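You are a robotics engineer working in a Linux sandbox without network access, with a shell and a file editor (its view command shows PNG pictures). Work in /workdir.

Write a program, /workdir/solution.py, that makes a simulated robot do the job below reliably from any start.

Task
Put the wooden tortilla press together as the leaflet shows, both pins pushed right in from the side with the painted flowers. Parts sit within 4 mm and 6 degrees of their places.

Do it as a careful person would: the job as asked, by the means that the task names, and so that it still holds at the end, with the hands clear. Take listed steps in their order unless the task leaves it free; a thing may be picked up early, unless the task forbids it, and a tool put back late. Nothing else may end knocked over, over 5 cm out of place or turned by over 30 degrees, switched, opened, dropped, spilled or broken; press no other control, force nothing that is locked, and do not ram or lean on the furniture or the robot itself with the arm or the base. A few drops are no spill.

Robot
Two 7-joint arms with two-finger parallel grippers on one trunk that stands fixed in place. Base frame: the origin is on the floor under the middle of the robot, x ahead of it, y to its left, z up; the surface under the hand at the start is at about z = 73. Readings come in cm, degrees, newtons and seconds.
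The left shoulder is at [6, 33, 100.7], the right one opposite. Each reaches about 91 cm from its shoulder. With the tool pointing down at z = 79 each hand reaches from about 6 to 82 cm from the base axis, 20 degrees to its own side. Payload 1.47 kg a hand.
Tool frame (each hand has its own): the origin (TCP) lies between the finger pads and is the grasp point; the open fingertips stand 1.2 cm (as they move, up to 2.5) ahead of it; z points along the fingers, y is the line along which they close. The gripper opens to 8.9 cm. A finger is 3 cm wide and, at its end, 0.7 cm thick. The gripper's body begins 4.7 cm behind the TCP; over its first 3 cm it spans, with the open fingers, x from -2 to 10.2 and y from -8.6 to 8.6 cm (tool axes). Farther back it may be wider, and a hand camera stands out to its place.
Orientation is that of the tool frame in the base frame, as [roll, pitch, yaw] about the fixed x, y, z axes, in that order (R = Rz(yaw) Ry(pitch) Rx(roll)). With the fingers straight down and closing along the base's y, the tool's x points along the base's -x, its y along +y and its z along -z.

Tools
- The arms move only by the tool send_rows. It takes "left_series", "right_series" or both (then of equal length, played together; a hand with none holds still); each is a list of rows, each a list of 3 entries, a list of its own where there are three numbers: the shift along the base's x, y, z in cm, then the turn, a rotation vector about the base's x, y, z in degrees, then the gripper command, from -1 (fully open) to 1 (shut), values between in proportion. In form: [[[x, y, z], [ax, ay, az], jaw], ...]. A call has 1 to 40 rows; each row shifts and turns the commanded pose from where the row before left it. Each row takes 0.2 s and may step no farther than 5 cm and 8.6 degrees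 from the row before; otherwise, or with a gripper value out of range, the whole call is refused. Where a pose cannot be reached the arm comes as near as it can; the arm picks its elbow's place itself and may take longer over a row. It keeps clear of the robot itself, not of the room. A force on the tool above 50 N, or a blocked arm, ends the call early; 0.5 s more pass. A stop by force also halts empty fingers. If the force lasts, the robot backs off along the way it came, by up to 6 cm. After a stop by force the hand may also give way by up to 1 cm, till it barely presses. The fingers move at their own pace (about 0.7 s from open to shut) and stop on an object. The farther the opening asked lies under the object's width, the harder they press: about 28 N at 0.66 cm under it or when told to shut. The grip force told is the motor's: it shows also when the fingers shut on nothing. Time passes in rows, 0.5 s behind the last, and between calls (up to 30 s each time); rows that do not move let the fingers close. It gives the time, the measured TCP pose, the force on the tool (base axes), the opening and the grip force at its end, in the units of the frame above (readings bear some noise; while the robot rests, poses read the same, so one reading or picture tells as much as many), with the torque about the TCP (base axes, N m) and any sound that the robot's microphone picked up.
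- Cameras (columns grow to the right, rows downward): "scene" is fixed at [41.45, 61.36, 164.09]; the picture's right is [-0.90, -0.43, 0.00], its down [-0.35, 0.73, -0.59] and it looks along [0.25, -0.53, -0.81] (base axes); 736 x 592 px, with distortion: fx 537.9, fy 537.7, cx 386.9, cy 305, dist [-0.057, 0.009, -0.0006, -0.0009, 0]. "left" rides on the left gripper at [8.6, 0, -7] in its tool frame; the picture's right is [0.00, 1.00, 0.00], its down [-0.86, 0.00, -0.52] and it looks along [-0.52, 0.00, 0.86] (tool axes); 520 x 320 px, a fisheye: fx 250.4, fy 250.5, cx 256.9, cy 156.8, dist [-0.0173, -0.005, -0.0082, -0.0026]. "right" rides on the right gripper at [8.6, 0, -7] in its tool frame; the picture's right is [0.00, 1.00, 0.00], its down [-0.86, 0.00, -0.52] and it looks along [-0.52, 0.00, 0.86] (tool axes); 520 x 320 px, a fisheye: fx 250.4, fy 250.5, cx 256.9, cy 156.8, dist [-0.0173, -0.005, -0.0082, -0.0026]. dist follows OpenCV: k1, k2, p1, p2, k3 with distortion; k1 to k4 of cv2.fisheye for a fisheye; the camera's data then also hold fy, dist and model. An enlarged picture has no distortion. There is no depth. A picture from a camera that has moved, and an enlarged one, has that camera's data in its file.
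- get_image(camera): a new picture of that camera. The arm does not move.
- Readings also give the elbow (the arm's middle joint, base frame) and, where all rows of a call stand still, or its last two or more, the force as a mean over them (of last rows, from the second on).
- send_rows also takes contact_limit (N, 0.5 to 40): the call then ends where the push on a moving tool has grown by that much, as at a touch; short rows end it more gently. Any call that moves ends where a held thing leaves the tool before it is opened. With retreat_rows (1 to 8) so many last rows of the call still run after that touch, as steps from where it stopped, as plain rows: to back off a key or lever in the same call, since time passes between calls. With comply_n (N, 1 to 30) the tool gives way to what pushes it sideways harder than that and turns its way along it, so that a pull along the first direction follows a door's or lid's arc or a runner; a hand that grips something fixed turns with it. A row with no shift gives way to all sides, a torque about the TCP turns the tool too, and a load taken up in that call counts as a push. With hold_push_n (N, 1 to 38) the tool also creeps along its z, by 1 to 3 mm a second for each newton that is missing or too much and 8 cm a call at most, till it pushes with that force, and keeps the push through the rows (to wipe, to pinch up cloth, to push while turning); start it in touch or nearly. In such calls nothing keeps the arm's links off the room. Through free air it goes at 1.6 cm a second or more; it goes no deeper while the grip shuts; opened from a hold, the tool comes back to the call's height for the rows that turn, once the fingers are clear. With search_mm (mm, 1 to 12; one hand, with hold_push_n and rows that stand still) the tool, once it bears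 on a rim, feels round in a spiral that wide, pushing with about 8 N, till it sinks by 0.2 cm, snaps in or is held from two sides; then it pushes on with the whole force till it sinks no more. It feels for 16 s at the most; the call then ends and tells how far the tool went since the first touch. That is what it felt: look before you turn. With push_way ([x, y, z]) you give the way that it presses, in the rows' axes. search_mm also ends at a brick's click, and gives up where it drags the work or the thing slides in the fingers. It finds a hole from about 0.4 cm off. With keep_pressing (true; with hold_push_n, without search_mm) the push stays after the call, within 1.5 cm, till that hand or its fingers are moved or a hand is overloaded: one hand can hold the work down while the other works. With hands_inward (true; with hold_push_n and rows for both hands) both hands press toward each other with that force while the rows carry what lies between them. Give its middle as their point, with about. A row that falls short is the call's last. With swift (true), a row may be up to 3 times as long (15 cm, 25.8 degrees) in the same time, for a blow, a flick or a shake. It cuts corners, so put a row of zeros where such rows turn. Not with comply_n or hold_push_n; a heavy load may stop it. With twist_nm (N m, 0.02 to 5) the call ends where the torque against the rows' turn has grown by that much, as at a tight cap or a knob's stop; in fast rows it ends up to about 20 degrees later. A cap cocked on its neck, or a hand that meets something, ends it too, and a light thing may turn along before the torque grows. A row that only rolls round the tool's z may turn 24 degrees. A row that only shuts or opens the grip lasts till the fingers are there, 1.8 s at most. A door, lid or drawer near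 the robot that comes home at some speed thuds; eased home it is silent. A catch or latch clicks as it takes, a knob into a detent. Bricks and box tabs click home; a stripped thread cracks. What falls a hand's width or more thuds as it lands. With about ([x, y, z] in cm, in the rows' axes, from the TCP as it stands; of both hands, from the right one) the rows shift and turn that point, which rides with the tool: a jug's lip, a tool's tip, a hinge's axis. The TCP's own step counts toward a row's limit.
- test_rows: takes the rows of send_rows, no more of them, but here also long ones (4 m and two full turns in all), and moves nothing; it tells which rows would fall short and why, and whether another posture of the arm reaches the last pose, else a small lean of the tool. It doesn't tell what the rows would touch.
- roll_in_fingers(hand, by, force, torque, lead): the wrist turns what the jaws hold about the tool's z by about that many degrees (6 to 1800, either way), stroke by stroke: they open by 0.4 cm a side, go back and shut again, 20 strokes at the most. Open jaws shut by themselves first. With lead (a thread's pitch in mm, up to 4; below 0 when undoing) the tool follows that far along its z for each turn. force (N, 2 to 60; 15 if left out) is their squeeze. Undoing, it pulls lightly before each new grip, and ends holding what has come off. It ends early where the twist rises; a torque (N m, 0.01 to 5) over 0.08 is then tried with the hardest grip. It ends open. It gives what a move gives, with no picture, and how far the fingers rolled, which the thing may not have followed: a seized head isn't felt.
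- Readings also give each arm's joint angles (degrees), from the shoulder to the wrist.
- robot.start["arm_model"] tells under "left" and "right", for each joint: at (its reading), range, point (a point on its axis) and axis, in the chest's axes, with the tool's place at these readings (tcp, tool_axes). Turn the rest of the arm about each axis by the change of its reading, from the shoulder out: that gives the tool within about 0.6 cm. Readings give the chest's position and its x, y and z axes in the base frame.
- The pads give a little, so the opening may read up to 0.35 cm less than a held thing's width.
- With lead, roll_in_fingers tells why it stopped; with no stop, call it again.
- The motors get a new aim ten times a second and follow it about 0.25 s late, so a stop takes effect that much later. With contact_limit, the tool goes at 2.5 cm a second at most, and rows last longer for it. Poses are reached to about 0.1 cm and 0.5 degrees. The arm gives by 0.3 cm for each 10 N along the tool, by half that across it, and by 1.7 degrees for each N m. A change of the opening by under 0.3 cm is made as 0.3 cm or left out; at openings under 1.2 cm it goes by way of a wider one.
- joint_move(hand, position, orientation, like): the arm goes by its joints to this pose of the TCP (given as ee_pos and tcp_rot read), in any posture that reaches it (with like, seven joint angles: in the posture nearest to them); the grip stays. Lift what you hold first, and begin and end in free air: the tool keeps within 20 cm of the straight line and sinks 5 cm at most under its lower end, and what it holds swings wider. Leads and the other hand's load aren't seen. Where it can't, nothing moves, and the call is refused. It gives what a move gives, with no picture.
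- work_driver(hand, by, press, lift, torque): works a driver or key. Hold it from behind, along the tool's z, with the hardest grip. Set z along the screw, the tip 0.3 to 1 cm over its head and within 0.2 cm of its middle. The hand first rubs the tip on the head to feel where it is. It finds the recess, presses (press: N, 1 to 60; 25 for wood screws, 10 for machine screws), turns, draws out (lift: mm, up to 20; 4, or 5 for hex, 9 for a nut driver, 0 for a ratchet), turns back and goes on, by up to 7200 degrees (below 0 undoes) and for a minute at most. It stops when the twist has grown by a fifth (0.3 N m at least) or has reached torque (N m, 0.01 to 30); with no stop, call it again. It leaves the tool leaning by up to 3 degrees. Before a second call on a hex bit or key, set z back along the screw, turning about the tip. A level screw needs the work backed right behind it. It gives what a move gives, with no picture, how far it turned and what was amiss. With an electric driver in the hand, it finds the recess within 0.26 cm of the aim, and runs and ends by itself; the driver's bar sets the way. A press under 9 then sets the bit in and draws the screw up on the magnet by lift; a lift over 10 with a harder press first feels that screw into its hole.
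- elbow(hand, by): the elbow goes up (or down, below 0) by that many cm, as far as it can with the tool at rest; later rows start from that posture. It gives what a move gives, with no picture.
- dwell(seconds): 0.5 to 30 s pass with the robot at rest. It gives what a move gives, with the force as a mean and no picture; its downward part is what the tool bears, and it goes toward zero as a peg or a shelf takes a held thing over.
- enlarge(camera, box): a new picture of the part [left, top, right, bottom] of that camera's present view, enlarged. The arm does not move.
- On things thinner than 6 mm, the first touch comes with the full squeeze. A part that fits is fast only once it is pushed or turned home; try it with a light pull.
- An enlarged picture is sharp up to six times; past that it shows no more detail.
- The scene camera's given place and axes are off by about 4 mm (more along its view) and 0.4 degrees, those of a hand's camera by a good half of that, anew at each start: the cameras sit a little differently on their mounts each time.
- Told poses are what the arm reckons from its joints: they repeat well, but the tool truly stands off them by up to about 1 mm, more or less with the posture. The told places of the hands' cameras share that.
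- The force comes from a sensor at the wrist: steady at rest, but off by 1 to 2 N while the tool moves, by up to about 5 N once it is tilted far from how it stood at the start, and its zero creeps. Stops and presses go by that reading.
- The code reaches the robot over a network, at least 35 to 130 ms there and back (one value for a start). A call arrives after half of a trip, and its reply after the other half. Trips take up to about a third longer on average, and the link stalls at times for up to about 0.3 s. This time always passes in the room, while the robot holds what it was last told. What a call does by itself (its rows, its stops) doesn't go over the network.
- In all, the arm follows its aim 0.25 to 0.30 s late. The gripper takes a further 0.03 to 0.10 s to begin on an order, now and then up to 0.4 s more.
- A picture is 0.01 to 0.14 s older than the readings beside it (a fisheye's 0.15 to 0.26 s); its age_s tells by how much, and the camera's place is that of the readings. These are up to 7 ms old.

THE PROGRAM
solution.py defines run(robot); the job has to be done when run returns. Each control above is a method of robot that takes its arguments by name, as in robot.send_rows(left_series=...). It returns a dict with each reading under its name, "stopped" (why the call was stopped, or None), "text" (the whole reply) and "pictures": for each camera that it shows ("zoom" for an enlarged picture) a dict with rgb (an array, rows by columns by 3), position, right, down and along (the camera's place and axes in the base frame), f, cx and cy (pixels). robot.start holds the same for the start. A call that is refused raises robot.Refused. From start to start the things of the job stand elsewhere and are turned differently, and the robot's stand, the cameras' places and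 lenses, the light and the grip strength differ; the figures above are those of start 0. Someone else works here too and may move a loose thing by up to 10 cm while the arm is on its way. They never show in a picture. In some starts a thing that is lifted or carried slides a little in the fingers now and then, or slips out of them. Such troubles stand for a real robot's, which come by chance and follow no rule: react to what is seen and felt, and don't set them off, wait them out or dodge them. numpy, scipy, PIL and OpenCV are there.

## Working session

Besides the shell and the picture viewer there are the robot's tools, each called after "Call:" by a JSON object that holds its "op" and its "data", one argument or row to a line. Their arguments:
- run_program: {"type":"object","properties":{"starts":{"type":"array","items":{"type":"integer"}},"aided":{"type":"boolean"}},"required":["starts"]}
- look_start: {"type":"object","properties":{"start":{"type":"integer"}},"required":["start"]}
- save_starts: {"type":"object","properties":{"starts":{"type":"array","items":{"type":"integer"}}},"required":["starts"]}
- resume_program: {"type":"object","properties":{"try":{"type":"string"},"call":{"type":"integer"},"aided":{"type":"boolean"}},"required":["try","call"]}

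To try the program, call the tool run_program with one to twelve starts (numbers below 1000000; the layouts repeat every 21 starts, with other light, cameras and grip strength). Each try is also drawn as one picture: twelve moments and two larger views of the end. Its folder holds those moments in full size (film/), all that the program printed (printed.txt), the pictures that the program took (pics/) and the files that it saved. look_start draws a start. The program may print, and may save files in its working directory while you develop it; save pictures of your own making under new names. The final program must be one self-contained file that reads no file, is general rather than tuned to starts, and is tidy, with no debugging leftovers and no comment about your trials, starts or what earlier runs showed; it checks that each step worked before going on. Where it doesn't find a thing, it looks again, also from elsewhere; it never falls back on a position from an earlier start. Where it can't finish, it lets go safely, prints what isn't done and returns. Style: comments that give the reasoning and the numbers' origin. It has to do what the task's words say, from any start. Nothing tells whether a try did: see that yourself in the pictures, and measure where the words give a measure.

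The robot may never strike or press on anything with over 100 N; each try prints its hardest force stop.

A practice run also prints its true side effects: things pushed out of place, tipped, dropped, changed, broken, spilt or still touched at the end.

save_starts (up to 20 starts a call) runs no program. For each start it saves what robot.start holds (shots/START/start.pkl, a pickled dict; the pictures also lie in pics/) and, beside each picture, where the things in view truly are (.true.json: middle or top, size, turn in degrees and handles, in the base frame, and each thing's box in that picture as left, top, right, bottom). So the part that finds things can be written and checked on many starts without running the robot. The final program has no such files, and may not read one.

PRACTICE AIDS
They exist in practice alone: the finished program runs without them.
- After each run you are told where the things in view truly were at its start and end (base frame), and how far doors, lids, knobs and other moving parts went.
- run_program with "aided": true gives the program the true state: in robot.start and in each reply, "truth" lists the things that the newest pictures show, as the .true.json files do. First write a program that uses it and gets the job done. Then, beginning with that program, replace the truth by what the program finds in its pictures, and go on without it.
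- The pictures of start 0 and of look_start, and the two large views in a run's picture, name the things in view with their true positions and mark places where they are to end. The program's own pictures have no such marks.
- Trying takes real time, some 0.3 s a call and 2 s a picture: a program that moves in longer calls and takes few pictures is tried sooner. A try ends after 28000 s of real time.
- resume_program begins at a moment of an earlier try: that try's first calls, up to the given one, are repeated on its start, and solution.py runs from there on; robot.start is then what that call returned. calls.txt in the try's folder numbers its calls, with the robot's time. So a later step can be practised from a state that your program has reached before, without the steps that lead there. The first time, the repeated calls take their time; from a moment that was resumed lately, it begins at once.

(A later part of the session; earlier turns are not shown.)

View /workdir/runs/031_start2113/film.png

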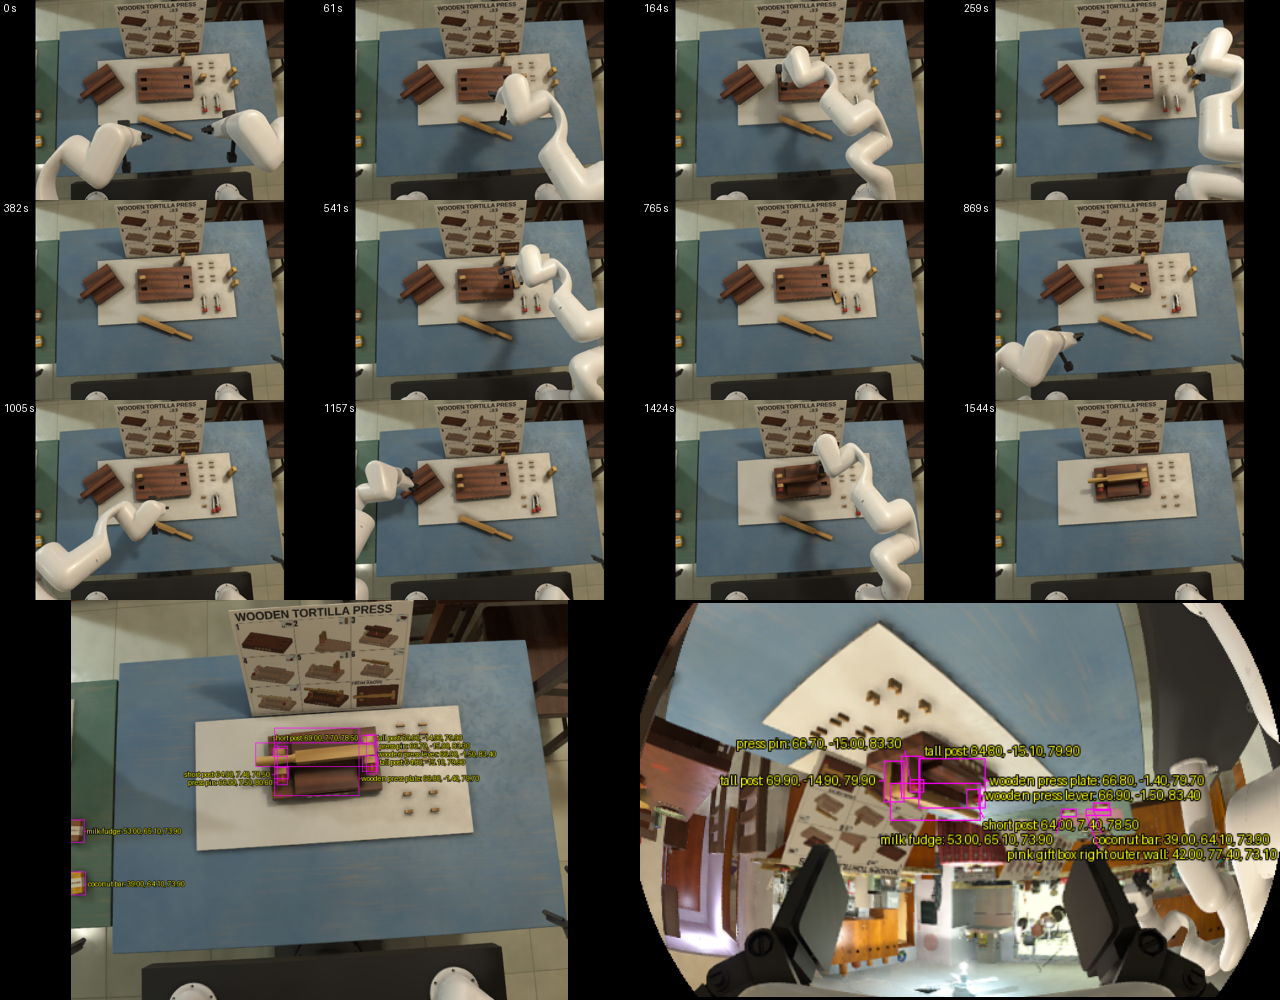

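Call:
{"op": "run_program", "data": {
  "starts": [3015,3016,3017,3018,3019,3020,3021,3022,3023,3037,3013,3014]
}}

```text
start 3015: the program ran to its end; ended at 501 s after 340 calls; force stops 0; side effects: none; picture: runs/032_start3015/film.png
truly, at the start (base frame, cm): short post middle [70.6, -14.6, 77.6], turned -89.0 degrees; short post middle [80.1, -21.0, 77.6], turned 119.0 degrees; tall post middle [74.3, -27.0, 79.0], turned -139.0 degrees; tall post middle [79.2, -8.1, 79.0], turned 55.0 degrees; wooden press plate middle [71.7, 36.0, 76.3], turned 91.0 degrees; wooden press lever middle [47.2, 12.1, 75.2], turned -110.0 degrees; press pin middle [54.1, -15.3, 75.6], turned -90.0 degrees; press pin middle [54.1, -22.3, 75.6], turned -90.0 degrees; wooden press base middle [65.7, 4.8, 75.6], turned -90.0 degrees
truly, at the end (base frame, cm): short post middle [68.2, 16.1, 78.5], turned 90.0 degrees; short post middle [63.2, 16.1, 78.5], turned 90.0 degrees; tall post middle [68.3, -6.5, 79.9], turned -90.0 degrees; tall post middle [63.2, -6.5, 79.9], turned 90.0 degrees; wooden press plate middle [65.8, 7.1, 79.7], turned -90.0 degrees; wooden press lever middle [65.8, 7.0, 83.4], turned -89.0 degrees; press pin middle [65.1, 16.0, 80.6], turned -90.0 degrees; press pin middle [65.2, -6.5, 83.3], turned -90.0 degrees; coconut bar middle [39.0, 74.1, 73.9], turned -175.0 degrees
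The press is together.

start 3016: the program ran to its end; ended at 500 s after 337 calls; force stops 0; side effects: none; picture: runs/032_start3016/film.png
truly, at the start (base frame, cm): short post middle [67.7, -25.2, 77.6], turned -90.0 degrees; short post middle [63.2, -41.8, 77.6], turned -12.0 degrees; tall post middle [69.0, -40.5, 79.0], turned 8.0 degrees; tall post middle [78.2, -15.2, 79.0], turned 169.0 degrees; wooden press plate middle [66.6, 30.3, 76.3], turned -57.0 degrees; wooden press lever middle [42.3, -4.0, 74.8], turned 65.0 degrees; press pin middle [54.1, -25.3, 75.6], turned -90.0 degrees; press pin middle [54.1, -32.3, 75.6], turned -90.0 degrees; wooden press base middle [65.7, -5.2, 75.6], turned -90.0 degrees; press board middle [63.7, -5.2, 74.3], turned -90.0 degrees
truly, at the end (base frame, cm): short post middle [68.2, 6.1, 78.5], turned 90.0 degrees; short post middle [63.2, 6.1, 78.5], turned -90.0 degrees; tall post middle [68.3, -16.5, 79.9], turned -90.0 degrees; tall post middle [63.2, -16.5, 79.9], turned -90.0 degrees; wooden press plate middle [65.8, -2.9, 79.7], turned -90.0 degrees; wooden press lever middle [65.8, -3.0, 83.4], turned -90.0 degrees; press pin middle [65.1, 6.2, 80.6], turned -90.0 degrees; press pin middle [65.1, -16.5, 83.3], turned -90.0 degrees; coconut bar middle [39.0, 64.1, 73.9], turned -175.0 degrees; milk fudge middle [53.0, 65.1, 73.9], turned 176.0 degrees; pink gift box right outer wall middle [42.0, 77.4, 73.1], turned to -0.0 degrees (shut 90.0, open 0.0)
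truly, parts that move: pink gift box right inner wall turns from 90 (shut) to 0 (open) degrees: 0 at the start, 0 to 0 on the way, 0 at the end; pink gift box right wall top turns from 90 (shut) to 0 (open) degrees: 0 at the start, 0 to 0 on the way, 0 at the end; pink gift box right front ear turns from 90 (shut) to 0 (open) degrees: -0 at the start, -0 to -0 on the way, -0 at the end; pink gift box right outer wall turns from 90 (shut) to 0 (open) degrees: -0 at the start, -0 to -0 on the way, -0 at the end
The press is together.

start 3017: the program ran to its end; ended at 487 s after 351 calls; force stops 0; side effects: none; picture: runs/032_start3017/film.png
truly, at the start (base frame, cm): short post middle [64.2, -19.2, 77.6], turned -74.0 degrees; short post middle [65.2, -30.8, 77.6], turned -58.0 degrees; tall post middle [71.6, -37.0, 79.0], turned -179.0 degrees; tall post middle [77.4, -17.4, 79.0], turned -66.0 degrees; wooden press plate middle [66.8, 31.1, 76.3], turned -121.0 degrees; wooden press lever middle [38.1, -7.4, 74.3], turned 79.0 degrees; press pin middle [54.1, -20.3, 75.6], turned -90.0 degrees; press pin middle [54.1, -27.3, 75.6], turned -90.0 degrees; wooden press base middle [65.7, -0.2, 75.6], turned -90.0 degrees; press board middle [63.7, -0.2, 74.3], turned -90.0 degrees
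truly, at the end (base frame, cm): short post middle [68.2, 11.1, 78.5], turned -90.0 degrees; short post middle [63.2, 11.1, 78.5], turned 90.0 degrees; tall post middle [68.3, -11.5, 79.9], turned -90.0 degrees; tall post middle [63.2, -11.5, 79.9], turned -90.0 degrees; wooden press plate middle [65.7, 2.1, 79.7], turned -90.0 degrees; wooden press lever middle [65.8, 1.9, 83.4], turned -89.0 degrees; press pin middle [65.2, 11.0, 80.6], turned -90.0 degrees; press pin middle [65.1, -11.5, 83.4], turned -90.0 degrees; coconut bar middle [39.0, 69.1, 73.9], turned -175.0 degrees; milk fudge middle [53.0, 70.1, 73.9], turned 176.0 degrees
truly, parts that move: pink gift box right inner wall turns from 90 (shut) to 0 (open) degrees: 0 at the start, 0 to 0 on the way, 0 at the end
The press is together.

start 3018: the program ran to its end; ended at 700 s after 452 calls; force stops 0; side effects: none; picture: runs/032_start3018/film.png
truly, at the start (base frame, cm): short post middle [70.9, -28.3, 77.6], turned -162.0 degrees; short post middle [63.9, -40.8, 77.6], turned -97.0 degrees; tall post middle [76.7, -45.9, 79.0], turned -2.0 degrees; tall post middle [79.5, -16.8, 79.0], turned -104.0 degrees; wooden press plate middle [68.8, 22.1, 76.3], turned -104.0 degrees; wooden press lever middle [47.1, -12.4, 75.2], turned 75.0 degrees; press pin middle [54.1, -30.3, 75.6], turned -90.0 degrees; press pin middle [54.1, -37.3, 75.6], turned -90.0 degrees; wooden press base middle [65.7, -10.2, 75.6], turned -90.0 degrees; press board middle [63.7, -10.2, 74.3], turned -90.0 degrees
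truly, at the end (base frame, cm): short post middle [63.2, 1.1, 78.5], turned -90.0 degrees; short post middle [68.2, 1.1, 78.5], turned 90.0 degrees; tall post middle [68.3, -21.5, 79.9], turned -90.0 degrees; tall post middle [63.2, -21.5, 79.9], turned 90.0 degrees; wooden press plate middle [65.8, -7.8, 79.7], turned -90.0 degrees; wooden press lever middle [65.8, -8.0, 83.4], turned -89.0 degrees; press pin middle [65.2, -21.5, 83.3], turned -90.0 degrees; press pin middle [65.1, 1.1, 80.6], turned -90.0 degrees; coconut bar middle [39.0, 59.1, 73.9], turned -175.0 degrees; milk fudge middle [53.0, 60.1, 73.9], turned 176.0 degrees; pink gift box right outer wall middle [42.0, 72.4, 73.1], turned to -0.0 degrees (shut 90.0, open 0.0)
truly, parts that move: pink gift box right lid wing turns from 90 (shut) to 0 (open) degrees: 0 at the start, 0 to 0 on the way, 0 at the end; pink gift box right inner wall turns from 90 (shut) to 0 (open) degrees: 0 at the start, 0 to 0 on the way, 0 at the end; pink gift box right back ear turns from 90 (shut) to 0 (open) degrees: 0 at the start, 0 to 0 on the way, 0 at the end; pink gift box right wall top turns from 90 (shut) to 0 (open) degrees: 0 at the start, 0 to 0 on the way, 0 at the end; pink gift box right front ear turns from 90 (shut) to 0 (open) degrees: -0 at the start, -0 to -0 on the way, -0 at the end; pink gift box right outer wall turns from 90 (shut) to 0 (open) degrees: -0 at the start, -0 to -0 on the way, -0 at the end; pink gift box tuck flap turns from 90 (shut) to 0 (open) degrees: -0 at the start, -0 to -0 on the way, -0 at the end
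Trying again: the short post has slipped out.
Trying again: the tall post has slipped out.
The press is together.

start 3019: the program ran to its end; ended at 470 s after 324 calls; force stops 0; side effects: none; picture: runs/032_start3019/film.png
truly, at the start (base frame, cm): short post middle [72.7, -20.2, 77.6], turned -90.0 degrees; short post middle [85.5, -29.8, 77.6], turned 135.0 degrees; tall post middle [69.7, -30.3, 79.0], turned 83.0 degrees; tall post middle [68.6, -19.9, 79.0], turned -20.0 degrees; wooden press plate middle [71.4, 29.8, 76.3], turned -13.0 degrees; wooden press lever middle [43.8, -5.7, 74.9], turned -16.0 degrees; press pin middle [59.1, -20.3, 75.6], turned -90.0 degrees; press pin middle [59.1, -27.3, 75.6], turned -90.0 degrees
truly, at the end (base frame, cm): short post middle [68.2, 11.1, 78.5], turned -90.0 degrees; short post middle [73.2, 11.1, 78.5], turned 90.0 degrees; tall post middle [68.2, -11.5, 79.9], turned 90.0 degrees; tall post middle [73.3, -11.5, 79.9], turned 90.0 degrees; wooden press plate middle [70.7, 2.1, 79.7], turned -90.0 degrees; wooden press lever middle [70.8, 2.0, 83.4], turned -89.0 degrees; press pin middle [70.2, 11.1, 80.6], turned -90.0 degrees; press pin middle [70.2, -11.4, 83.4], turned -90.0 degrees; coconut bar middle [44.0, 69.1, 73.9], turned -175.0 degrees
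truly, parts that move: pink gift box right inner wall turns from 90 (shut) to 0 (open) degrees: 0 at the start, 0 to 0 on the way, 0 at the end
The press is together.

start 3020: the program ran to its end; ended at 509 s after 355 calls; force stops 0; side effects: none; picture: runs/032_start3020/film.png
truly, at the start (base frame, cm): short post middle [79.1, -6.6, 77.6], turned -52.0 degrees; short post middle [71.8, -29.3, 77.6], turned -128.0 degrees; tall post middle [66.9, -32.3, 79.0], turned 33.0 degrees; tall post middle [75.2, -20.2, 79.0], turned -90.0 degrees; wooden press plate middle [66.9, 32.4, 76.3], turned 118.0 degrees; wooden press lever middle [43.9, 7.1, 74.8], turned 83.0 degrees; press pin middle [54.1, -20.3, 75.6], turned -90.0 degrees; press pin middle [54.1, -27.3, 75.6], turned -90.0 degrees; wooden press base middle [65.7, -0.2, 75.6], turned -90.0 degrees; press board middle [63.7, -0.2, 74.3], turned -90.0 degrees
truly, at the end (base frame, cm): short post middle [68.2, 11.1, 78.6], turned -90.0 degrees; short post middle [63.2, 11.1, 78.5], turned -90.0 degrees; tall post middle [68.3, -11.5, 79.9], turned 90.0 degrees; tall post middle [63.2, -11.5, 79.9], turned -90.0 degrees; wooden press plate middle [65.8, 2.1, 79.7], turned -90.0 degrees; wooden press lever middle [65.8, 2.0, 83.4], turned -90.0 degrees; press pin middle [65.1, 11.1, 80.6], turned -90.0 degrees; press pin middle [65.2, -11.5, 83.3], turned -90.0 degrees; coconut bar middle [39.0, 69.1, 73.9], turned -175.0 degrees; milk fudge middle [53.0, 70.1, 73.9], turned 176.0 degrees
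truly, parts that move: pink gift box right inner wall turns from 90 (shut) to 0 (open) degrees: 0 at the start, 0 to 0 on the way, 0 at the end
The press is together.

start 3021: the program ran to its end; ended at 501 s after 342 calls; force stops 0; side effects: none; picture: runs/032_start3021/film.png
truly, at the start (base frame, cm): short post middle [77.5, -6.5, 77.6], turned 102.0 degrees; short post middle [69.6, -43.8, 77.6], turned -86.0 degrees; tall post middle [74.5, -40.3, 79.0], turned -36.0 degrees; tall post middle [75.2, -30.2, 79.0], turned -90.0 degrees; wooden press plate middle [61.7, 22.3, 76.3], turned 107.0 degrees; wooden press lever middle [43.2, -21.8, 74.6], turned -85.0 degrees; press pin middle [54.1, -30.3, 75.6], turned -90.0 degrees; press pin middle [54.1, -37.3, 75.6], turned -90.0 degrees
truly, at the end (base frame, cm): short post middle [63.2, 1.1, 78.5], turned 90.0 degrees; short post middle [68.2, 1.1, 78.5], turned -89.0 degrees; tall post middle [68.3, -21.5, 79.9], turned -90.0 degrees; tall post middle [63.2, -21.5, 79.9], turned 90.0 degrees; wooden press plate middle [65.7, -7.9, 79.7], turned -90.0 degrees; wooden press lever middle [65.8, -8.1, 83.4], turned -90.0 degrees; press pin middle [65.2, -21.5, 83.3], turned -90.0 degrees; press pin middle [65.2, 1.1, 80.6], turned -90.0 degrees; coconut bar middle [39.0, 59.1, 73.9], turned -175.0 degrees; milk fudge middle [53.0, 60.1, 73.9], turned 176.0 degrees; pink gift box right outer wall middle [42.0, 72.4, 73.1], turned to -0.0 degrees (shut 90.0, open 0.0)
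truly, parts that move: pink gift box right lid wing turns from 90 (shut) to 0 (open) degrees: 0 at the start, 0 to 0 on the way, 0 at the end; pink gift box right inner wall turns from 90 (shut) to 0 (open) degrees: 0 at the start, 0 to 0 on the way, 0 at the end; pink gift box right back ear turns from 90 (shut) to 0 (open) degrees: 0 at the start, 0 to 0 on the way, 0 at the end; pink gift box right wall top turns from 90 (shut) to 0 (open) degrees: 0 at the start, 0 to 0 on the way, 0 at the end; pink gift box right outer wall turns from 90 (shut) to 0 (open) degrees: -0 at the start, -0 to -0 on the way, -0 at the end; pink gift box right front ear turns from 90 (shut) to 0 (open) degrees: -0 at the start, -0 to -0 on the way, -0 at the end
The press is together.

start 3022: the program ran to its end; ended at 640 s after 433 calls; force stops 0; side effects: none; picture: runs/032_start3022/film.png
truly, at the start (base frame, cm): short post middle [70.4, -21.9, 77.6], turned -125.0 degrees; short post middle [69.6, -34.9, 77.6], turned 149.0 degrees; tall post middle [79.3, -26.2, 79.0], turned -138.0 degrees; tall post middle [75.2, -20.2, 79.0], turned -90.0 degrees; wooden press plate middle [61.9, 29.4, 76.3], turned 86.0 degrees; wooden press lever middle [46.3, -2.4, 75.2], turned -62.0 degrees; press pin middle [54.1, -20.3, 75.6], turned -90.0 degrees; press pin middle [54.1, -27.3, 75.6], turned -90.0 degrees; wooden press base middle [65.7, -0.2, 75.6], turned -90.0 degrees; press board middle [63.7, -0.2, 74.3], turned -90.0 degrees
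truly, at the end (base frame, cm): short post middle [63.2, 11.1, 78.5], turned -90.0 degrees; short post middle [68.2, 11.1, 78.5], turned 90.0 degrees; tall post middle [68.3, -11.5, 79.9], turned -90.0 degrees; tall post middle [63.2, -11.5, 79.9], turned -90.0 degrees; wooden press plate middle [65.8, 2.1, 79.7], turned -90.0 degrees; wooden press lever middle [65.7, 1.9, 83.4], turned -89.0 degrees; press pin middle [65.2, 11.1, 80.6], turned -91.0 degrees; press pin middle [65.1, -11.6, 83.3], turned -90.0 degrees; coconut bar middle [39.0, 69.1, 73.9], turned -175.0 degrees; milk fudge middle [53.0, 70.1, 73.9], turned 176.0 degrees
truly, parts that move: pink gift box right inner wall turns from 90 (shut) to 0 (open) degrees: 0 at the start, 0 to 0 on the way, 0 at the end; pink gift box right lid wing turns from 90 (shut) to 0 (open) degrees: 0 at the start, 0 to 0 on the way, 0 at the end; pink gift box right back ear turns from 90 (shut) to 0 (open) degrees: 0 at the start, 0 to 0 on the way, 0 at the end; pink gift box right wall top turns from 90 (shut) to 0 (open) degrees: 0 at the start, 0 to 0 on the way, 0 at the end
Trying again: the right arm stopped on its way: stopped in row 5 (right hand): the held thing left the tool; the commanded pose is now the measured one.
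The press is together.

start 3023: the program ran to its end; ended at 613 s after 412 calls; force stops 0; side effects: none; picture: runs/032_start3023/film.png
truly, at the start (base frame, cm): short post middle [78.6, -11.6, 77.6], turned 76.0 degrees; short post middle [67.7, -37.1, 77.6], turned -144.0 degrees; tall post middle [73.6, -36.1, 79.0], turned 47.0 degrees; tall post middle [75.2, -20.2, 79.0], turned -90.0 degrees; wooden press plate middle [69.2, 34.5, 76.3], turned 162.0 degrees; wooden press lever middle [43.5, 10.2, 74.3], turned -92.0 degrees; press pin middle [54.1, -20.3, 75.6], turned -90.0 degrees; press pin middle [54.1, -27.3, 75.6], turned -90.0 degrees; wooden press base middle [65.7, -0.2, 75.6], turned -90.0 degrees; press board middle [63.7, -0.2, 74.3], turned -90.0 degrees
truly, at the end (base frame, cm): short post middle [68.3, 11.0, 78.5], turned 90.0 degrees; short post middle [63.2, 11.1, 78.5], turned -90.0 degrees; tall post middle [68.3, -11.5, 79.9], turned 90.0 degrees; tall post middle [63.2, -11.5, 79.9], turned -90.0 degrees; wooden press plate middle [65.7, 2.0, 79.7], turned -90.0 degrees; wooden press lever middle [65.8, 2.0, 83.4], turned -89.0 degrees; press pin middle [65.2, 11.1, 80.6], turned -91.0 degrees; press pin middle [65.2, -11.5, 83.4], turned -90.0 degrees; coconut bar middle [39.0, 69.1, 73.9], turned -175.0 degrees; milk fudge middle [53.0, 70.1, 73.9], turned 176.0 degrees
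truly, parts that move: pink gift box right inner wall turns from 90 (shut) to 0 (open) degrees: 0 at the start, 0 to 0 on the way, 0 at the end; pink gift box right lid wing turns from 90 (shut) to 0 (open) degrees: 0 at the start, 0 to 0 on the way, 0 at the end; pink gift box right back ear turns from 90 (shut) to 0 (open) degrees: 0 at the start, 0 to 0 on the way, 0 at the end; pink gift box right wall top turns from 90 (shut) to 0 (open) degrees: 0 at the start, 0 to 0 on the way, 0 at the end
Trying again: the right arm stopped on its way: stopped in row 6 (right hand): the held thing left the tool; the commanded pose is now the measured one.
The press is together.

start 3037: the program ran to its end; ended at 461 s after 323 calls; force stops 0; side effects: none; picture: runs/032_start3037/film.png
truly, at the start (base frame, cm): short post middle [67.7, -25.2, 77.6], turned -90.0 degrees; short post middle [63.2, -41.8, 77.6], turned -12.0 degrees; tall post middle [69.0, -40.5, 79.0], turned 8.0 degrees; tall post middle [78.2, -15.2, 79.0], turned 169.0 degrees; wooden press plate middle [66.6, 30.3, 76.3], turned -57.0 degrees; wooden press lever middle [42.3, -4.0, 74.8], turned 65.0 degrees; press pin middle [54.1, -25.3, 75.6], turned -90.0 degrees; press pin middle [54.1, -32.3, 75.6], turned -90.0 degrees; wooden press base middle [65.7, -5.2, 75.6], turned -90.0 degrees; press board middle [63.7, -5.2, 74.3], turned -90.0 degrees
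truly, at the end (base frame, cm): short post middle [68.2, 6.0, 78.5], turned 90.0 degrees; short post middle [63.2, 6.1, 78.5], turned -90.0 degrees; tall post middle [68.3, -16.5, 79.9], turned -90.0 degrees; tall post middle [63.2, -16.5, 79.9], turned -90.0 degrees; wooden press plate middle [65.7, -2.9, 79.7], turned -90.0 degrees; wooden press lever middle [65.8, -3.0, 83.4], turned -89.0 degrees; press pin middle [65.2, 6.0, 80.6], turned -90.0 degrees; press pin middle [65.2, -16.5, 83.4], turned -90.0 degrees; coconut bar middle [39.0, 64.1, 73.9], turned -175.0 degrees; pink gift box right inner wall middle [42.0, 71.8, 73.1], turned to 0.0 degrees (shut 90.0, open 0.0); milk fudge middle [53.0, 65.1, 73.9], turned 176.0 degrees
truly, parts that move: pink gift box right inner wall turns from 90 (shut) to 0 (open) degrees: 0 at the start, 0 to 0 on the way, 0 at the end; pink gift box right wall top turns from 90 (shut) to 0 (open) degrees: 0 at the start, 0 to 0 on the way, 0 at the end; pink gift box right front ear turns from 90 (shut) to 0 (open) degrees: -0 at the start, -0 to -0 on the way, -0 at the end; pink gift box right outer wall turns from 90 (shut) to 0 (open) degrees: -0 at the start, -0 to -0 on the way, -0 at the end
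The press is together.

start 3013: the program ran to its end; ended at 488 s after 335 calls; force stops 0; side effects: none; picture: runs/032_start3013/film.png
truly, at the start (base frame, cm): short post middle [64.4, -21.9, 77.6], turned 75.0 degrees; short post middle [71.3, -35.8, 77.6], turned 58.0 degrees; tall post middle [66.6, -33.8, 79.0], turned -152.0 degrees; tall post middle [71.5, -20.6, 79.0], turned -62.0 degrees; wooden press plate middle [71.8, 31.9, 76.3], turned 175.0 degrees; wooden press lever middle [34.1, -9.8, 74.3], turned 127.0 degrees; press pin middle [54.1, -20.3, 75.6], turned -90.0 degrees; press pin middle [54.1, -27.3, 75.6], turned -90.0 degrees; wooden press base middle [65.7, -0.2, 75.6], turned -90.0 degrees; press board middle [63.7, -0.2, 74.3], turned -90.0 degrees
truly, at the end (base frame, cm): short post middle [68.2, 11.1, 78.5], turned 90.0 degrees; short post middle [63.2, 11.1, 78.5], turned 90.0 degrees; tall post middle [68.3, -11.5, 79.9], turned 90.0 degrees; tall post middle [63.2, -11.5, 79.9], turned -90.0 degrees; wooden press plate middle [65.8, 2.0, 79.7], turned -90.0 degrees; wooden press lever middle [65.9, 2.0, 83.4], turned -90.0 degrees; press pin middle [65.2, 11.0, 80.6], turned -90.0 degrees; press pin middle [65.2, -11.4, 83.3], turned -90.0 degrees; coconut bar middle [39.0, 69.1, 73.9], turned -175.0 degrees; milk fudge middle [53.0, 70.1, 73.9], turned 176.0 degrees
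truly, parts that move: pink gift box right inner wall turns from 90 (shut) to 0 (open) degrees: 0 at the start, 0 to 0 on the way, 0 at the end; pink gift box right wall top turns from 90 (shut) to 0 (open) degrees: 0 at the start, 0 to 0 on the way, 0 at the end
The press is together.

start 3014: the program ran to its end; ended at 646 s after 417 calls; force stops 0; side effects: none; picture: runs/032_start3014/film.png
truly, at the start (base frame, cm): short post middle [77.4, 3.7, 77.6], turned 15.0 degrees; short post middle [66.9, -34.1, 77.6], turned -165.0 degrees; tall post middle [75.6, -30.2, 79.0], turned -38.0 degrees; tall post middle [72.2, -22.5, 79.0], turned 148.0 degrees; wooden press plate middle [67.0, 28.1, 76.3], turned 76.0 degrees; wooden press lever middle [51.1, -2.6, 75.2], turned -90.0 degrees; press pin middle [54.1, -20.3, 75.6], turned -90.0 degrees; press pin middle [54.1, -27.3, 75.6], turned -90.0 degrees; wooden press base middle [65.7, -0.2, 75.6], turned -90.0 degrees; press board middle [63.7, -0.2, 74.3], turned -90.0 degrees
truly, at the end (base frame, cm): short post middle [68.3, 11.1, 78.6], turned -90.0 degrees; short post middle [63.2, 11.1, 78.5], turned -90.0 degrees; tall post middle [68.3, -11.5, 79.9], turned 90.0 degrees; tall post middle [63.2, -11.5, 79.9], turned -90.0 degrees; wooden press plate middle [65.8, 2.1, 79.7], turned -90.0 degrees; wooden press lever middle [65.8, 1.9, 83.4], turned -89.0 degrees; press pin middle [65.2, -11.5, 83.3], turned -90.0 degrees; press pin middle [65.2, 11.1, 80.6], turned -90.0 degrees; coconut bar middle [39.0, 69.1, 73.9], turned -175.0 degrees; milk fudge middle [53.0, 70.1, 73.9], turned 176.0 degrees
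truly, parts that move: pink gift box right inner wall turns from 90 (shut) to 0 (open) degrees: 0 at the start, 0 to 0 on the way, 0 at the end; pink gift box right lid wing turns from 90 (shut) to 0 (open) degrees: 0 at the start, 0 to 0 on the way, 0 at the end; pink gift box right back ear turns from 90 (shut) to 0 (open) degrees: 0 at the start, 0 to 0 on the way, 0 at the end; pink gift box right wall top turns from 90 (shut) to 0 (open) degrees: 0 at the start, 0 to 0 on the way, 0 at the end
Trying again: the plate has slipped out.
The press is together.
```

```bash
cd /workdir; sed -n 62,272p dev/src/30_vision.py; cat dev/src/45_parts.py
```

```text
    @property
    def T(self):
        return self.told @ self.camera.mount.T @ self.wobble.T

    def project(self, points):
        """Pixels of the points, and which of them lie in the picture."""
        p, model, T = self.picture, self.picture.get("model"), self.T
        x, y, z = T[:3, :3].T @ (points - T[:3, 3]).T
        ahead = z > 0.5
        x, y = x / np.maximum(z, 0.5), y / np.maximum(z, 0.5)
        r2 = x * x + y * y + 1e-12
        if model == "fisheye":
            k1, k2, k3, k4 = p["dist"]
            theta = np.arctan(np.sqrt(r2))
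            t2 = theta * theta
            scale = theta * (1 + t2 * (k1 + t2 * (k2 + t2 * (k3 + t2 * k4)))) / np.sqrt(r2)
            x, y, ahead = x * scale, y * scale, ahead & (theta < 1.0)       # the image circle ends there
        elif model:
            k1, k2, p1, p2, k3 = p["dist"]
            scale = 1 + r2 * (k1 + r2 * (k2 + r2 * k3)) + 2 * (p1 * y + p2 * x)
            x, y, ahead = x * scale + p2 * r2, y * scale + p1 * r2, ahead & (r2 < 1.5)
        u, v = x * self.f[0] + p["cx"], y * self.f[1] + p["cy"]
        return np.stack([u, v], 1), ahead & (u > 2) & (v > 2) & (u < self.size[0] - 3) & (v < self.size[1] - 3)

    def unhidden(self, points, bodies, margin=-0.04):
        """Which points neither the bodies nor the robot hide."""
        eye, clear = self.T[:3, 3], np.ones(len(points), bool)
        for group, extra in ((self.robot_bodies, 0.08), (bodies, margin)):
            for shape, T in group:
                back = inv(T)
                clear[clear] = ~shape.hides(apply(back, eye), apply(back, points[clear]), extra)
        return clear

    @property
    def maps(self):
        """For each pixel and material, how well the colour fits (0 to 1).

        Against the board's white, redness (the first ratio less the second) is
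        under -0.1 for the pale wood, 0.1 to 0.25 for the dark wood and over
        0.5 for the pins' heads. Steel and board are both grey."""
        if self.maps_white is not self.camera.white:
            self.maps_white = self.camera.white
            a, b = np.moveaxis(chroma(self.image) - self.camera.white.astype(np.float32), 2, 0)
            value = self.image.max(2)
            lit = soft(value - 22, 12)
            pale = soft(b - 0.2, 0.12) * soft(b - a - 0.01, 0.08) * soft(a - 0.05, 0.08)
            dark = soft(a - b - 0.075, 0.06) * soft(0.38 - a + b, 0.12) * soft(a - 0.02, 0.08)
            red = soft(a - b - 0.4, 0.14)
            grey = soft(0.16 - np.hypot(a, b), 0.14)
            self._maps = {PALE: pale * lit, DARK: dark * lit, RED: red * lit, WHITE: grey * lit, MIRROR: grey,
                          STEEL: grey * soft(value - 60, 30), BLACK: soft(75 - value, 40)}
        return self._maps

    def sample(self, image, pixels):
        pixels = pixels.astype(np.float32)
        return cv2.remap(image, pixels[..., 0], pixels[..., 1], cv2.INTER_LINEAR,
                         borderMode=cv2.BORDER_REPLICATE)

    def lookup(self, image, points, bodies=None):
        """The image's values at the points, and which of these are in sight."""
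        pixels, seen = self.project(points)
        if bodies is not None:
            seen[seen] = self.unhidden(points[seen], bodies)
        column, row = np.round(pixels.clip(0, self.size - 1)).astype(int).T
        return image[row, column], seen


class Edges:
    """The edge points of one shape in one view, each with the three likeliest
    steps in the picture along its normal."""

    def __init__(self, view, target, bodies, reach):
        self.view, self.target = view, target
        shape, T = target.shape, target.T
        sight = unit(apply(inv(T), view.T[:3, 3]) - shape.points)
        a, b = (shape.face_a * sight).sum(1), (shape.face_b * sight).sum(1)
        rim = ~shape.face_b.any(1)
        outline = (a * b < 0) & ~rim
        crease = ((shape.face_a * shape.face_b).sum(1) < 0.7) & (a > 0.15) & (b > 0.15)
        # A shaft can't be told from its shadow unless it's some 10 pixels wide.
        shaft = np.isin(shape.materials, (MIRROR, STEEL))
        close = view.f[0] > 10 * np.linalg.norm(T[:3, 3] - view.T[:3, 3])
        chosen = np.flatnonzero((outline | crease | (rim & (a > 0.2))) & (close | ~shaft))
        points = apply(T, shape.points[chosen])
        pixels, seen = view.project(points)
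        if target is not view.pads:
            seen[seen] = view.unhidden(points[seen], bodies)
        chosen, points, pixels = chosen[seen], points[seen], pixels[seen]
        self.count = len(chosen)
        if not self.count:
            return
        tangent = (view.project(points + 0.01 * shape.tangent[chosen] @ T[:3, :3].T)[0] - pixels) * 100
        self.length = np.linalg.norm(tangent, axis=1) * shape.step[chosen]
        tangent = unit(tangent)
        normal = tangent[:, ::-1] * [-1, 1]
        outward = (shape.face_a + shape.face_b)[chosen] @ T[:3, :3].T
        flip = ((view.project(points + 0.01 * outward)[0] - pixels) * normal).sum(1) < 0
        normal[flip] *= -1
        self.local, self.slack, self.pixels, self.normal = shape.points[chosen], shape.slack[chosen], pixels, normal
        self.kind, self.shaft = np.where(outline, 0, np.where(rim, 1, 2))[chosen], shaft[chosen]
        self.scale = view.f[0] / np.linalg.norm(points - view.T[:3, 3], axis=1)    # pixels per cm
        self.slope = np.stack([((view.project(points + 0.01 * axis)[0] - pixels) * normal).sum(1)
                               for axis in (X, Y, Z)], 1) * 100
        self.search(shape.materials[chosen], tangent, reach)

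    def search(self, materials, tangent, reach):
        view = self.view
        radius = int(np.clip(2.5 * reach * np.median(self.scale), 3, 70))
        offsets = np.arange(-radius - 5, radius + 6)
        line = self.pixels[:, None] + self.normal[:, None] * offsets[:, None]
        rgb = sum(view.sample(view.image, line + tangent[:, None] * k) for k in (-1.2, 0, 1.2)) / 3
        match = np.zeros(line.shape[:2], np.float32)
        for material in set(materials):
            match[materials == material] = view.sample(view.maps[material], line[materials == material])

        def at(values, k):
            return values[:, 5 + k:values.shape[1] - 5 + k]

        step = np.linalg.norm(np.gradient(rgb, axis=1), axis=2)
        level = 0.02 * rgb.mean(2) + 1.2
        inside, outside = (sum(at(match, k * side) for k in (2, 3, 4)) / 3 for side in (-1, 1))
        kind = self.kind[:, None]
        colour = np.where(kind == 0, (0.03 + inside) * (1 - 0.7 * outside),
                          np.where(kind == 1, 0.1 + 0.7 * np.maximum(inside, outside), 0.4 * inside * outside))
        # A mirror may have any colour. Of its stripes, the outline is the last
        # one before the calm background.
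        calm = soft(0.5 - (at(step, 3) + at(step, 4) + at(step, 5)) / (3 * at(step, 0) + 1e-6), 0.8)
        colour[materials == MIRROR] = ((1 - 0.9 * inside * outside) * calm)[materials == MIRROR]
        colour[materials == STEEL] = (inside * (inside - outside).clip(0, 1))[materials == STEEL]
        left, mid, right = at(step, -1), at(step, 0), at(step, 1)
        strength = mid ** 2 / (mid ** 2 + at(level, 0) ** 2 * 2)
        weight = np.where((mid > left) & (mid >= right), strength * colour, 0)
        place = offsets[5:-5] + 0.5 * (left - right) / np.minimum(left - 2 * mid + right, -1e-6)
        best = np.argsort(-weight * np.exp(-(offsets[5:-5] / radius) ** 2), axis=1)[:, :3]
        self.weight = np.take_along_axis(weight, best, 1)
        self.place = np.take_along_axis(place, best, 1).clip(-100, 100)

    def misses(self):
        """Pixels from each edge point to its three candidates, and the points."""
        points = apply(self.target.T, self.local)
        pixels = self.view.project(points)[0]
        return self.place - ((pixels - self.pixels) * self.normal).sum(1, keepdims=True), points

    def equations(self, tolerance, columns):
        """Weighted residuals and their derivatives by each estimate in columns."""
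        miss, points = self.misses()
        sigma = np.hypot(np.hypot(tolerance, self.slack) * self.scale, 0.5)
        share = self.weight * np.exp(-0.5 * (miss / sigma[:, None]) ** 2)
        residual = (share * miss).sum(1) / (share.sum(1) + 1e-9)
        # Errors along an edge go together over some 12 pixels, or 2 cm.
        weight = share.sum(1) / (share.sum(1) + 0.12) * self.length / np.maximum(12, 2 * self.scale) / sigma ** 2
        jacobian = np.zeros((self.count, 6 * len(columns)))
        for k, estimate in enumerate(columns):
            if estimate is self.target or estimate is self.target.carrier:
                frame, sign = estimate.frame @ pose(estimate.x[:3]), 1
            elif estimate is self.view.wobble or estimate is self.view.camera.mount:
                frame, sign = self.view.T, -1
            else:
                continue
            turning = np.radians(np.cross(points - frame[:3, 3], self.slope))
            jacobian[:, 6 * k:6 * k + 6] = sign * np.hstack([self.slope @ frame[:3, :3], turning @ frame[:3, :3]])
        return jacobian, residual, weight

    def support(self):
        """Length (cm) of the outline that the picture bears out, and of all of it."""
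        miss = self.misses()[0]
        near = np.abs(miss) < np.hypot((0.03 + self.slack) * self.scale, 0.9)[:, None]
        length = self.length / self.scale * (self.kind < 2) * np.where(self.shaft, 0.4, 1)      # a shaft's is faint
        return length @ np.minimum((self.weight * near).max(1) / 0.3, 1), length.sum()


def look_up(views, images, points, bodies):
    """For each view and point: the value in that view's image, and whether the point is in sight."""
    return np.moveaxis([view.lookup(image, points, bodies) for view, image in zip(views, images)], 1, 0)


def colour_share(views, shape, T, bodies):
    """The share of the shape, as far as it's in sight, that shows its colour."""
    points = apply(T, (PIN_HEAD if shape is PIN else shape).template[0])
    values, seen = look_up(views, [view.maps[shape.material] for view in views], points, bodies)
    return ((values * seen).sum() + 1) / (seen.sum() + 1)


def fit(views, targets, bodies, reach=0.5, also=()):
    """Moves the targets (and the cameras' estimates in also) till their edges lie
    on those in the views. The search narrows from reach (cm) round by round.
    Each target gets its support (0 to 1) and the length of its outline in sight (cm)."""
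    columns = [*targets, *also]
    prior = np.concatenate([estimate.sigma for estimate in columns]) ** -2.0
    while True:
        hiding = list(bodies) + [(target.shape, target.T) for target in targets]
        groups = [Edges(view, target, hiding, reach) for view in views for target in targets]
        groups += [Edges(view, view.pads, [], reach / 2) for view in views if view.pads and view.camera.mount in also]
        groups = [group for group in groups if group.count]
        for tolerance in reach * np.array([1, 1, 0.7, 0.5, 0.35]):
            normal = np.diag(prior)
            pull = -prior * np.concatenate([estimate.x for estimate in columns])
            for group in groups:
                jacobian, residual, weight = group.equations(tolerance, columns)
                normal += (jacobian.T * weight) @ jacobian
                pull += (jacobian.T * weight) @ residual
            for estimate, change in zip(columns, np.linalg.solve(normal, pull).reshape(-1, 6)):
                estimate.move(change)
        if reach < 0.06:
            break
        reach *= 0.5
    for target in targets:
        found, target.seen = np.sum([(0, 0)] + [g.support() for g in groups if g.target is target], 0)
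        others = [body for body in hiding if body[0] is not target.shape or gap(body[1], target.T)[0] > 0.5]
        target.support = found / max(target.seen, 3.0) * colour_share(views, target.shape, target.T, others)


# --------------------------------------------------------------------------
# The parts: how they rest, how they can be held, and where they go
# --------------------------------------------------------------------------

SLACK = 1.3                       # the fingers come in this much wider than the part
ALLOWED = np.array([0.4, 6.0])    # cm and degrees off its place, from the task


class Grasp:
    """The tool's pose in a part's frame. Fitting is the extra cost of putting
    the part into the press held like this. Squared is the grasp that it
    becomes once the pads lie flat on the part."""

    def __init__(self, T, width, cost=0.0, fitting=np.inf, squared=None):
        self.T, self.width, self.cost, self.fitting, self.squared = T, width, cost, fitting, squared or self

    def askew(self, roll, yaw):
        """The hand turned against the part's faces, and wider by what that takes."""
        pads, (a, b) = pose((fingertip(self.width) - 1) * Z), np.radians(np.abs([roll, yaw]))
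        width = round(self.width / np.cos(b) + 3 * np.tan(b) + 2 * np.sin(a), 1)
        return Grasp(self.T @ pads @ turned(X, roll) @ turned(Z, yaw) @ inv(pads), width,
                     self.cost + (roll / 12) ** 2 + (yaw / 18) ** 2, squared=self)

    def bites(self, shape):
        """Whether the open hand is clear of the part, and both pads reach 4 mm down its faces."""
        x, y, z = apply(inv(self.T), shape.skin).T
        y = y[(np.abs(x) < 1.4) & (z < fingertip(self.squared.width) - 0.66) & (np.abs(y) < self.width / 2 + 0.3)]
        return (len(y) and min(y.max(), -y.min()) > 0.4 * self.squared.width
                and clearances(hand_shape(self.width + SLACK), self.T, [(shape, SAME)])[0] > 0.2)

    def outline(self):
        """The hand's corners in the part's frame, as columns."""
        corners = apply(self.T, hand_shape(self.width).corners)
        return np.c_[corners, np.ones(len(corners))].T


def raised(tool, by):
    """The tool moved upwards, as nearly as can be while the pads slide along the faces between them."""
    return shifted(tool, by * unit(Z - tool[:3, 1] * tool[2, 1]))


def from_above(tips, closing, angle, width):
    """The tool with its fingertips at a point. They close along an axis and
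    lean about it, with the camera low at angles over 0."""
    return pose(tips, np.c_[np.cross(closing, -Z), closing, -Z]) @ turned(Y, -angle) @ pose(-fingertip(width) * Z)


def flat_grasps(shape, point, closing, width, angles, fitting=lambda side, angle: np.inf):
    """Grasps on two parallel faces. They cost more the less of the pads bears."""
    pad = np.array([(x, 0, fingertip(width) - z) for x in np.arange(-1.4, 1.5, 0.2) for z in np.arange(0.1, 3.7, 0.2)])
    for side, angle, depth in itertools.product((1, -1), angles, np.arange(1.3, -0.6, -0.25)):
        T = from_above(point, side * closing, angle, width) @ pose(depth * Z)
        area = 0.04 * (shape.distances(apply(T, pad)) < 0).sum()
        if area > 1.3 and clearances(hand_shape(width + SLACK), T, [(shape, SAME)])[0] > 0.3:
            yield Grasp(T, width, 0.3 * max(8 - area, 0), fitting(side, angle))


def post_grasps(shape):
    # With the camera a little low it has the best view of the foot and the mortise.
    def fitting(side, angle):
        return abs(angle - 10) / 60 if -30 <= angle <= 40 else np.inf

    upright = range(-50, 51, 10)
    lying = [sign * angle for sign in (1, -1) for angle in (60, 75, 90, 105, 120, 130)]
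    for closing, width in ((Y, 1.8), (X, 3.0)):
        yield from flat_grasps(shape, (0, 0, 0), closing, width, upright, fitting)
        yield from flat_grasps(shape, shape.middle, closing, width, lying)


def bar_grasps(shape, x):
    # The camera is to ride over the hinge, where it sees the bar's end and both posts.
    def fitting(side, angle):
        return abs(angle) / 60 if side * x > 0 else np.inf

    return flat_grasps(shape, (x, 0, 0), Y, 3.0, range(-30, 31, 5), fitting)


def lever_grasps():
    """It's the same upside down, and may have fallen on its side."""
    for grasp in bar_grasps(LEVER, -6.5):
        yield grasp
        yield Grasp(turned(X, 180) @ grasp.T, grasp.width, grasp.cost, grasp.fitting)
    for roll, angle in itertools.product((90, -90), (-30, -15, 0, 15, 30)):
        for side in (1, -1):
            yield Grasp(turned(X, roll) @ from_above((-10, 0, 0), side * Y, angle, 2.6), 2.6)


def pin_grasps():
    # The 3 cm pads end 6 mm short of the head's face, which has to meet the post.
    # The tips stay 3.5 mm above the board, whether the pin is on its rests or
    # lies flat. The camera must be able to see the pin's tip.
    for side, lean, depth in itertools.product((1, -1), range(-20, 31, 5), (1.3, 0.8)):
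        tips = (0, -0.6 - 1.5 * np.cos(np.radians(lean)), 1.5 * np.sin(np.radians(abs(lean))) - depth)
        fitting = abs(lean - 20) / 25 + 0.5 * (side > 0) if lean >= 0 else np.inf
        if depth > 1 or -5 <= lean <= 20:
            yield Grasp(from_above(tips, side * X, -side * lean, 2.3), 2.3, 2 * (1.3 - depth), fitting)


def spare_grasps(shape):
    """Grasps all along a part, good only for fetching it from an awkward place."""
    if shape is PIN:
        for side, lean, along in itertools.product((1, -1), range(-60, 61, 15), (-1, 0, 1)):
            yield Grasp(from_above(PIN_HEAD.middle, side * X, lean, 2.3) @ pose((along, 0, 0.7)), 2.3)
    elif shape in (PLATE, LEVER):
        for x in (5, 12, 15.5) if shape is PLATE else (-3, -10, -13, -16):
            yield from flat_grasps(shape, x * X, Y, 3.0, range(-45, 46, 15))
    else:
        angles = [sign * angle for sign in (1, -1) for angle in range(45, 136, 15)]
        for z in np.linspace(shape.corners[:, 2].min() + 1.3, 0.3, 5):
            for closing, width in ((Y, 1.8), (X, 3.0)):
                yield from flat_grasps(shape, z * Z, closing, width, angles)


class Kind:
    """Rests are the ways a part can lie on a flat top, the usual one first.
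    Twins are the turns that make no difference to it. Lookalikes are turns about
    a point that change its outline so little that only its edges tell them apart."""

    def __init__(self, name, shape, rests, twins, grasps, lookalikes=(), about=None):
        self.name, self.shape, self.rests, self.twins, self.grasps = name, shape, rests, twins, list(grasps)
        self.body = PIN_HEAD if shape is PIN else shape       # what shows well of it
        about = pose(shape.middle if about is None else about)
        self.lookalikes = [SAME] + [about @ turn @ inv(about) for turn in lookalikes]

    def all_grasps(self):
        return self.grasps + list(spare_grasps(self.shape))


SHORT, TALL = (Kind(name, shape, [SAME, turned(X, 90), turned(Y, 90), turned(X, -90), turned(Y, -90)],
                    [SAME, turned(Z, 180)], post_grasps(shape),
                    [turned(Z, 45), turned(Z, 90), turned(Z, 135), turned(X, 180), turned(X, 180) @ turned(Z, 90)])
               for name, shape in (("short post", SHORT_POST), ("tall post", TALL_POST)))
# The plate is held 2 cm off its middle of mass, the light lever 6 cm, towards their hinges.
PLATE_KIND = Kind("plate", PLATE, [SAME], [SAME], bar_grasps(PLATE, 8.5),
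                  [turned(Z, yaw) for yaw in (90, 180, 270)], (HINGE_X, 0, 0))
LEVER_KIND = Kind("lever", LEVER, [turned(X, roll) for roll in (0, 90, 180, -90)], [SAME, turned(X, 180)],
                  lever_grasps(), [turned(Z, 180), turned(X, 90), turned(X, 90) @ turned(Z, 180)])
# A pin lies with its tip down, or level on its rests with 5.5 mm of air under its head.
PIN_DIP = 4.5
PIN_KIND = Kind("pin", PIN, [turned(X, -PIN_DIP), pose(0.55 * Z)],
                [turned(Y, roll) for roll in (0, 12, -12, 24, -24)], pin_grasps())


class Part:
    def __init__(self, kind):
        self.kind, self.shape = kind, kind.shape
        self.T = None            # where it was last seen; None while it's lost
        self.step = None         # the step that has put it into the press


class Step:
    """A part goes to its place along a way, the last stroke (cm) of it in a close fit."""

    def __init__(self, text, kind, x, y, stroke, way=-Z):
        self.text, self.kind, self.stroke, self.way = text, kind, stroke, way
        self.goal = pose((x, y, PLATE_HINGE_Z if x < 0 else LEVER_HINGE_Z))
        self.tip = way * (kind.shape.corners @ way).max()      # what goes in first

    def off(self, T):
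        """How far a part with this pose in the press frame is from its place:
        (cm, degrees). How a pin is turned about itself doesn't matter."""
        off = inv(self.goal) @ T
        turn = (angle_between(off[:3, 1], Y) if self.kind is PIN_KIND
                else min(gap(off, twin)[1] for twin in self.kind.twins))
        return np.array([max(gap(off, SAME, point)[0] for point in (0 * Z, self.kind.shape.middle)), turn])

    def begun(self, T):
        """Whether such a part is in its place at least part of the way."""
        back = np.clip((self.goal - T)[:3, 3] @ self.way, 0, self.stroke)
        return (self.off(shifted(T, back * self.way)) < 1.5 * ALLOWED).all()


# The leaflet's order. Of two posts the far one goes first, so as not to be in the other's way.
STEPS = [Step("far short post", SHORT, -HINGE_X, POST_Y, MORTISE_DEPTH),
         Step("near short post", SHORT, -HINGE_X, -POST_Y, MORTISE_DEPTH),
         Step("plate", PLATE_KIND, -HINGE_X, 0, POST_TOP + 1.4),
         Step("plate's pin", PIN_KIND, -HINGE_X, -POST_FACE_Y, SHAFT_LENGTH, Y),
         Step("far tall post", TALL, HINGE_X, POST_Y, MORTISE_DEPTH),
         Step("near tall post", TALL, HINGE_X, -POST_Y, MORTISE_DEPTH),
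         Step("lever", LEVER_KIND, HINGE_X, 0, POST_TOP + 1.3),
         Step("lever's pin", PIN_KIND, HINGE_X, -POST_FACE_Y, SHAFT_LENGTH, Y)]
```

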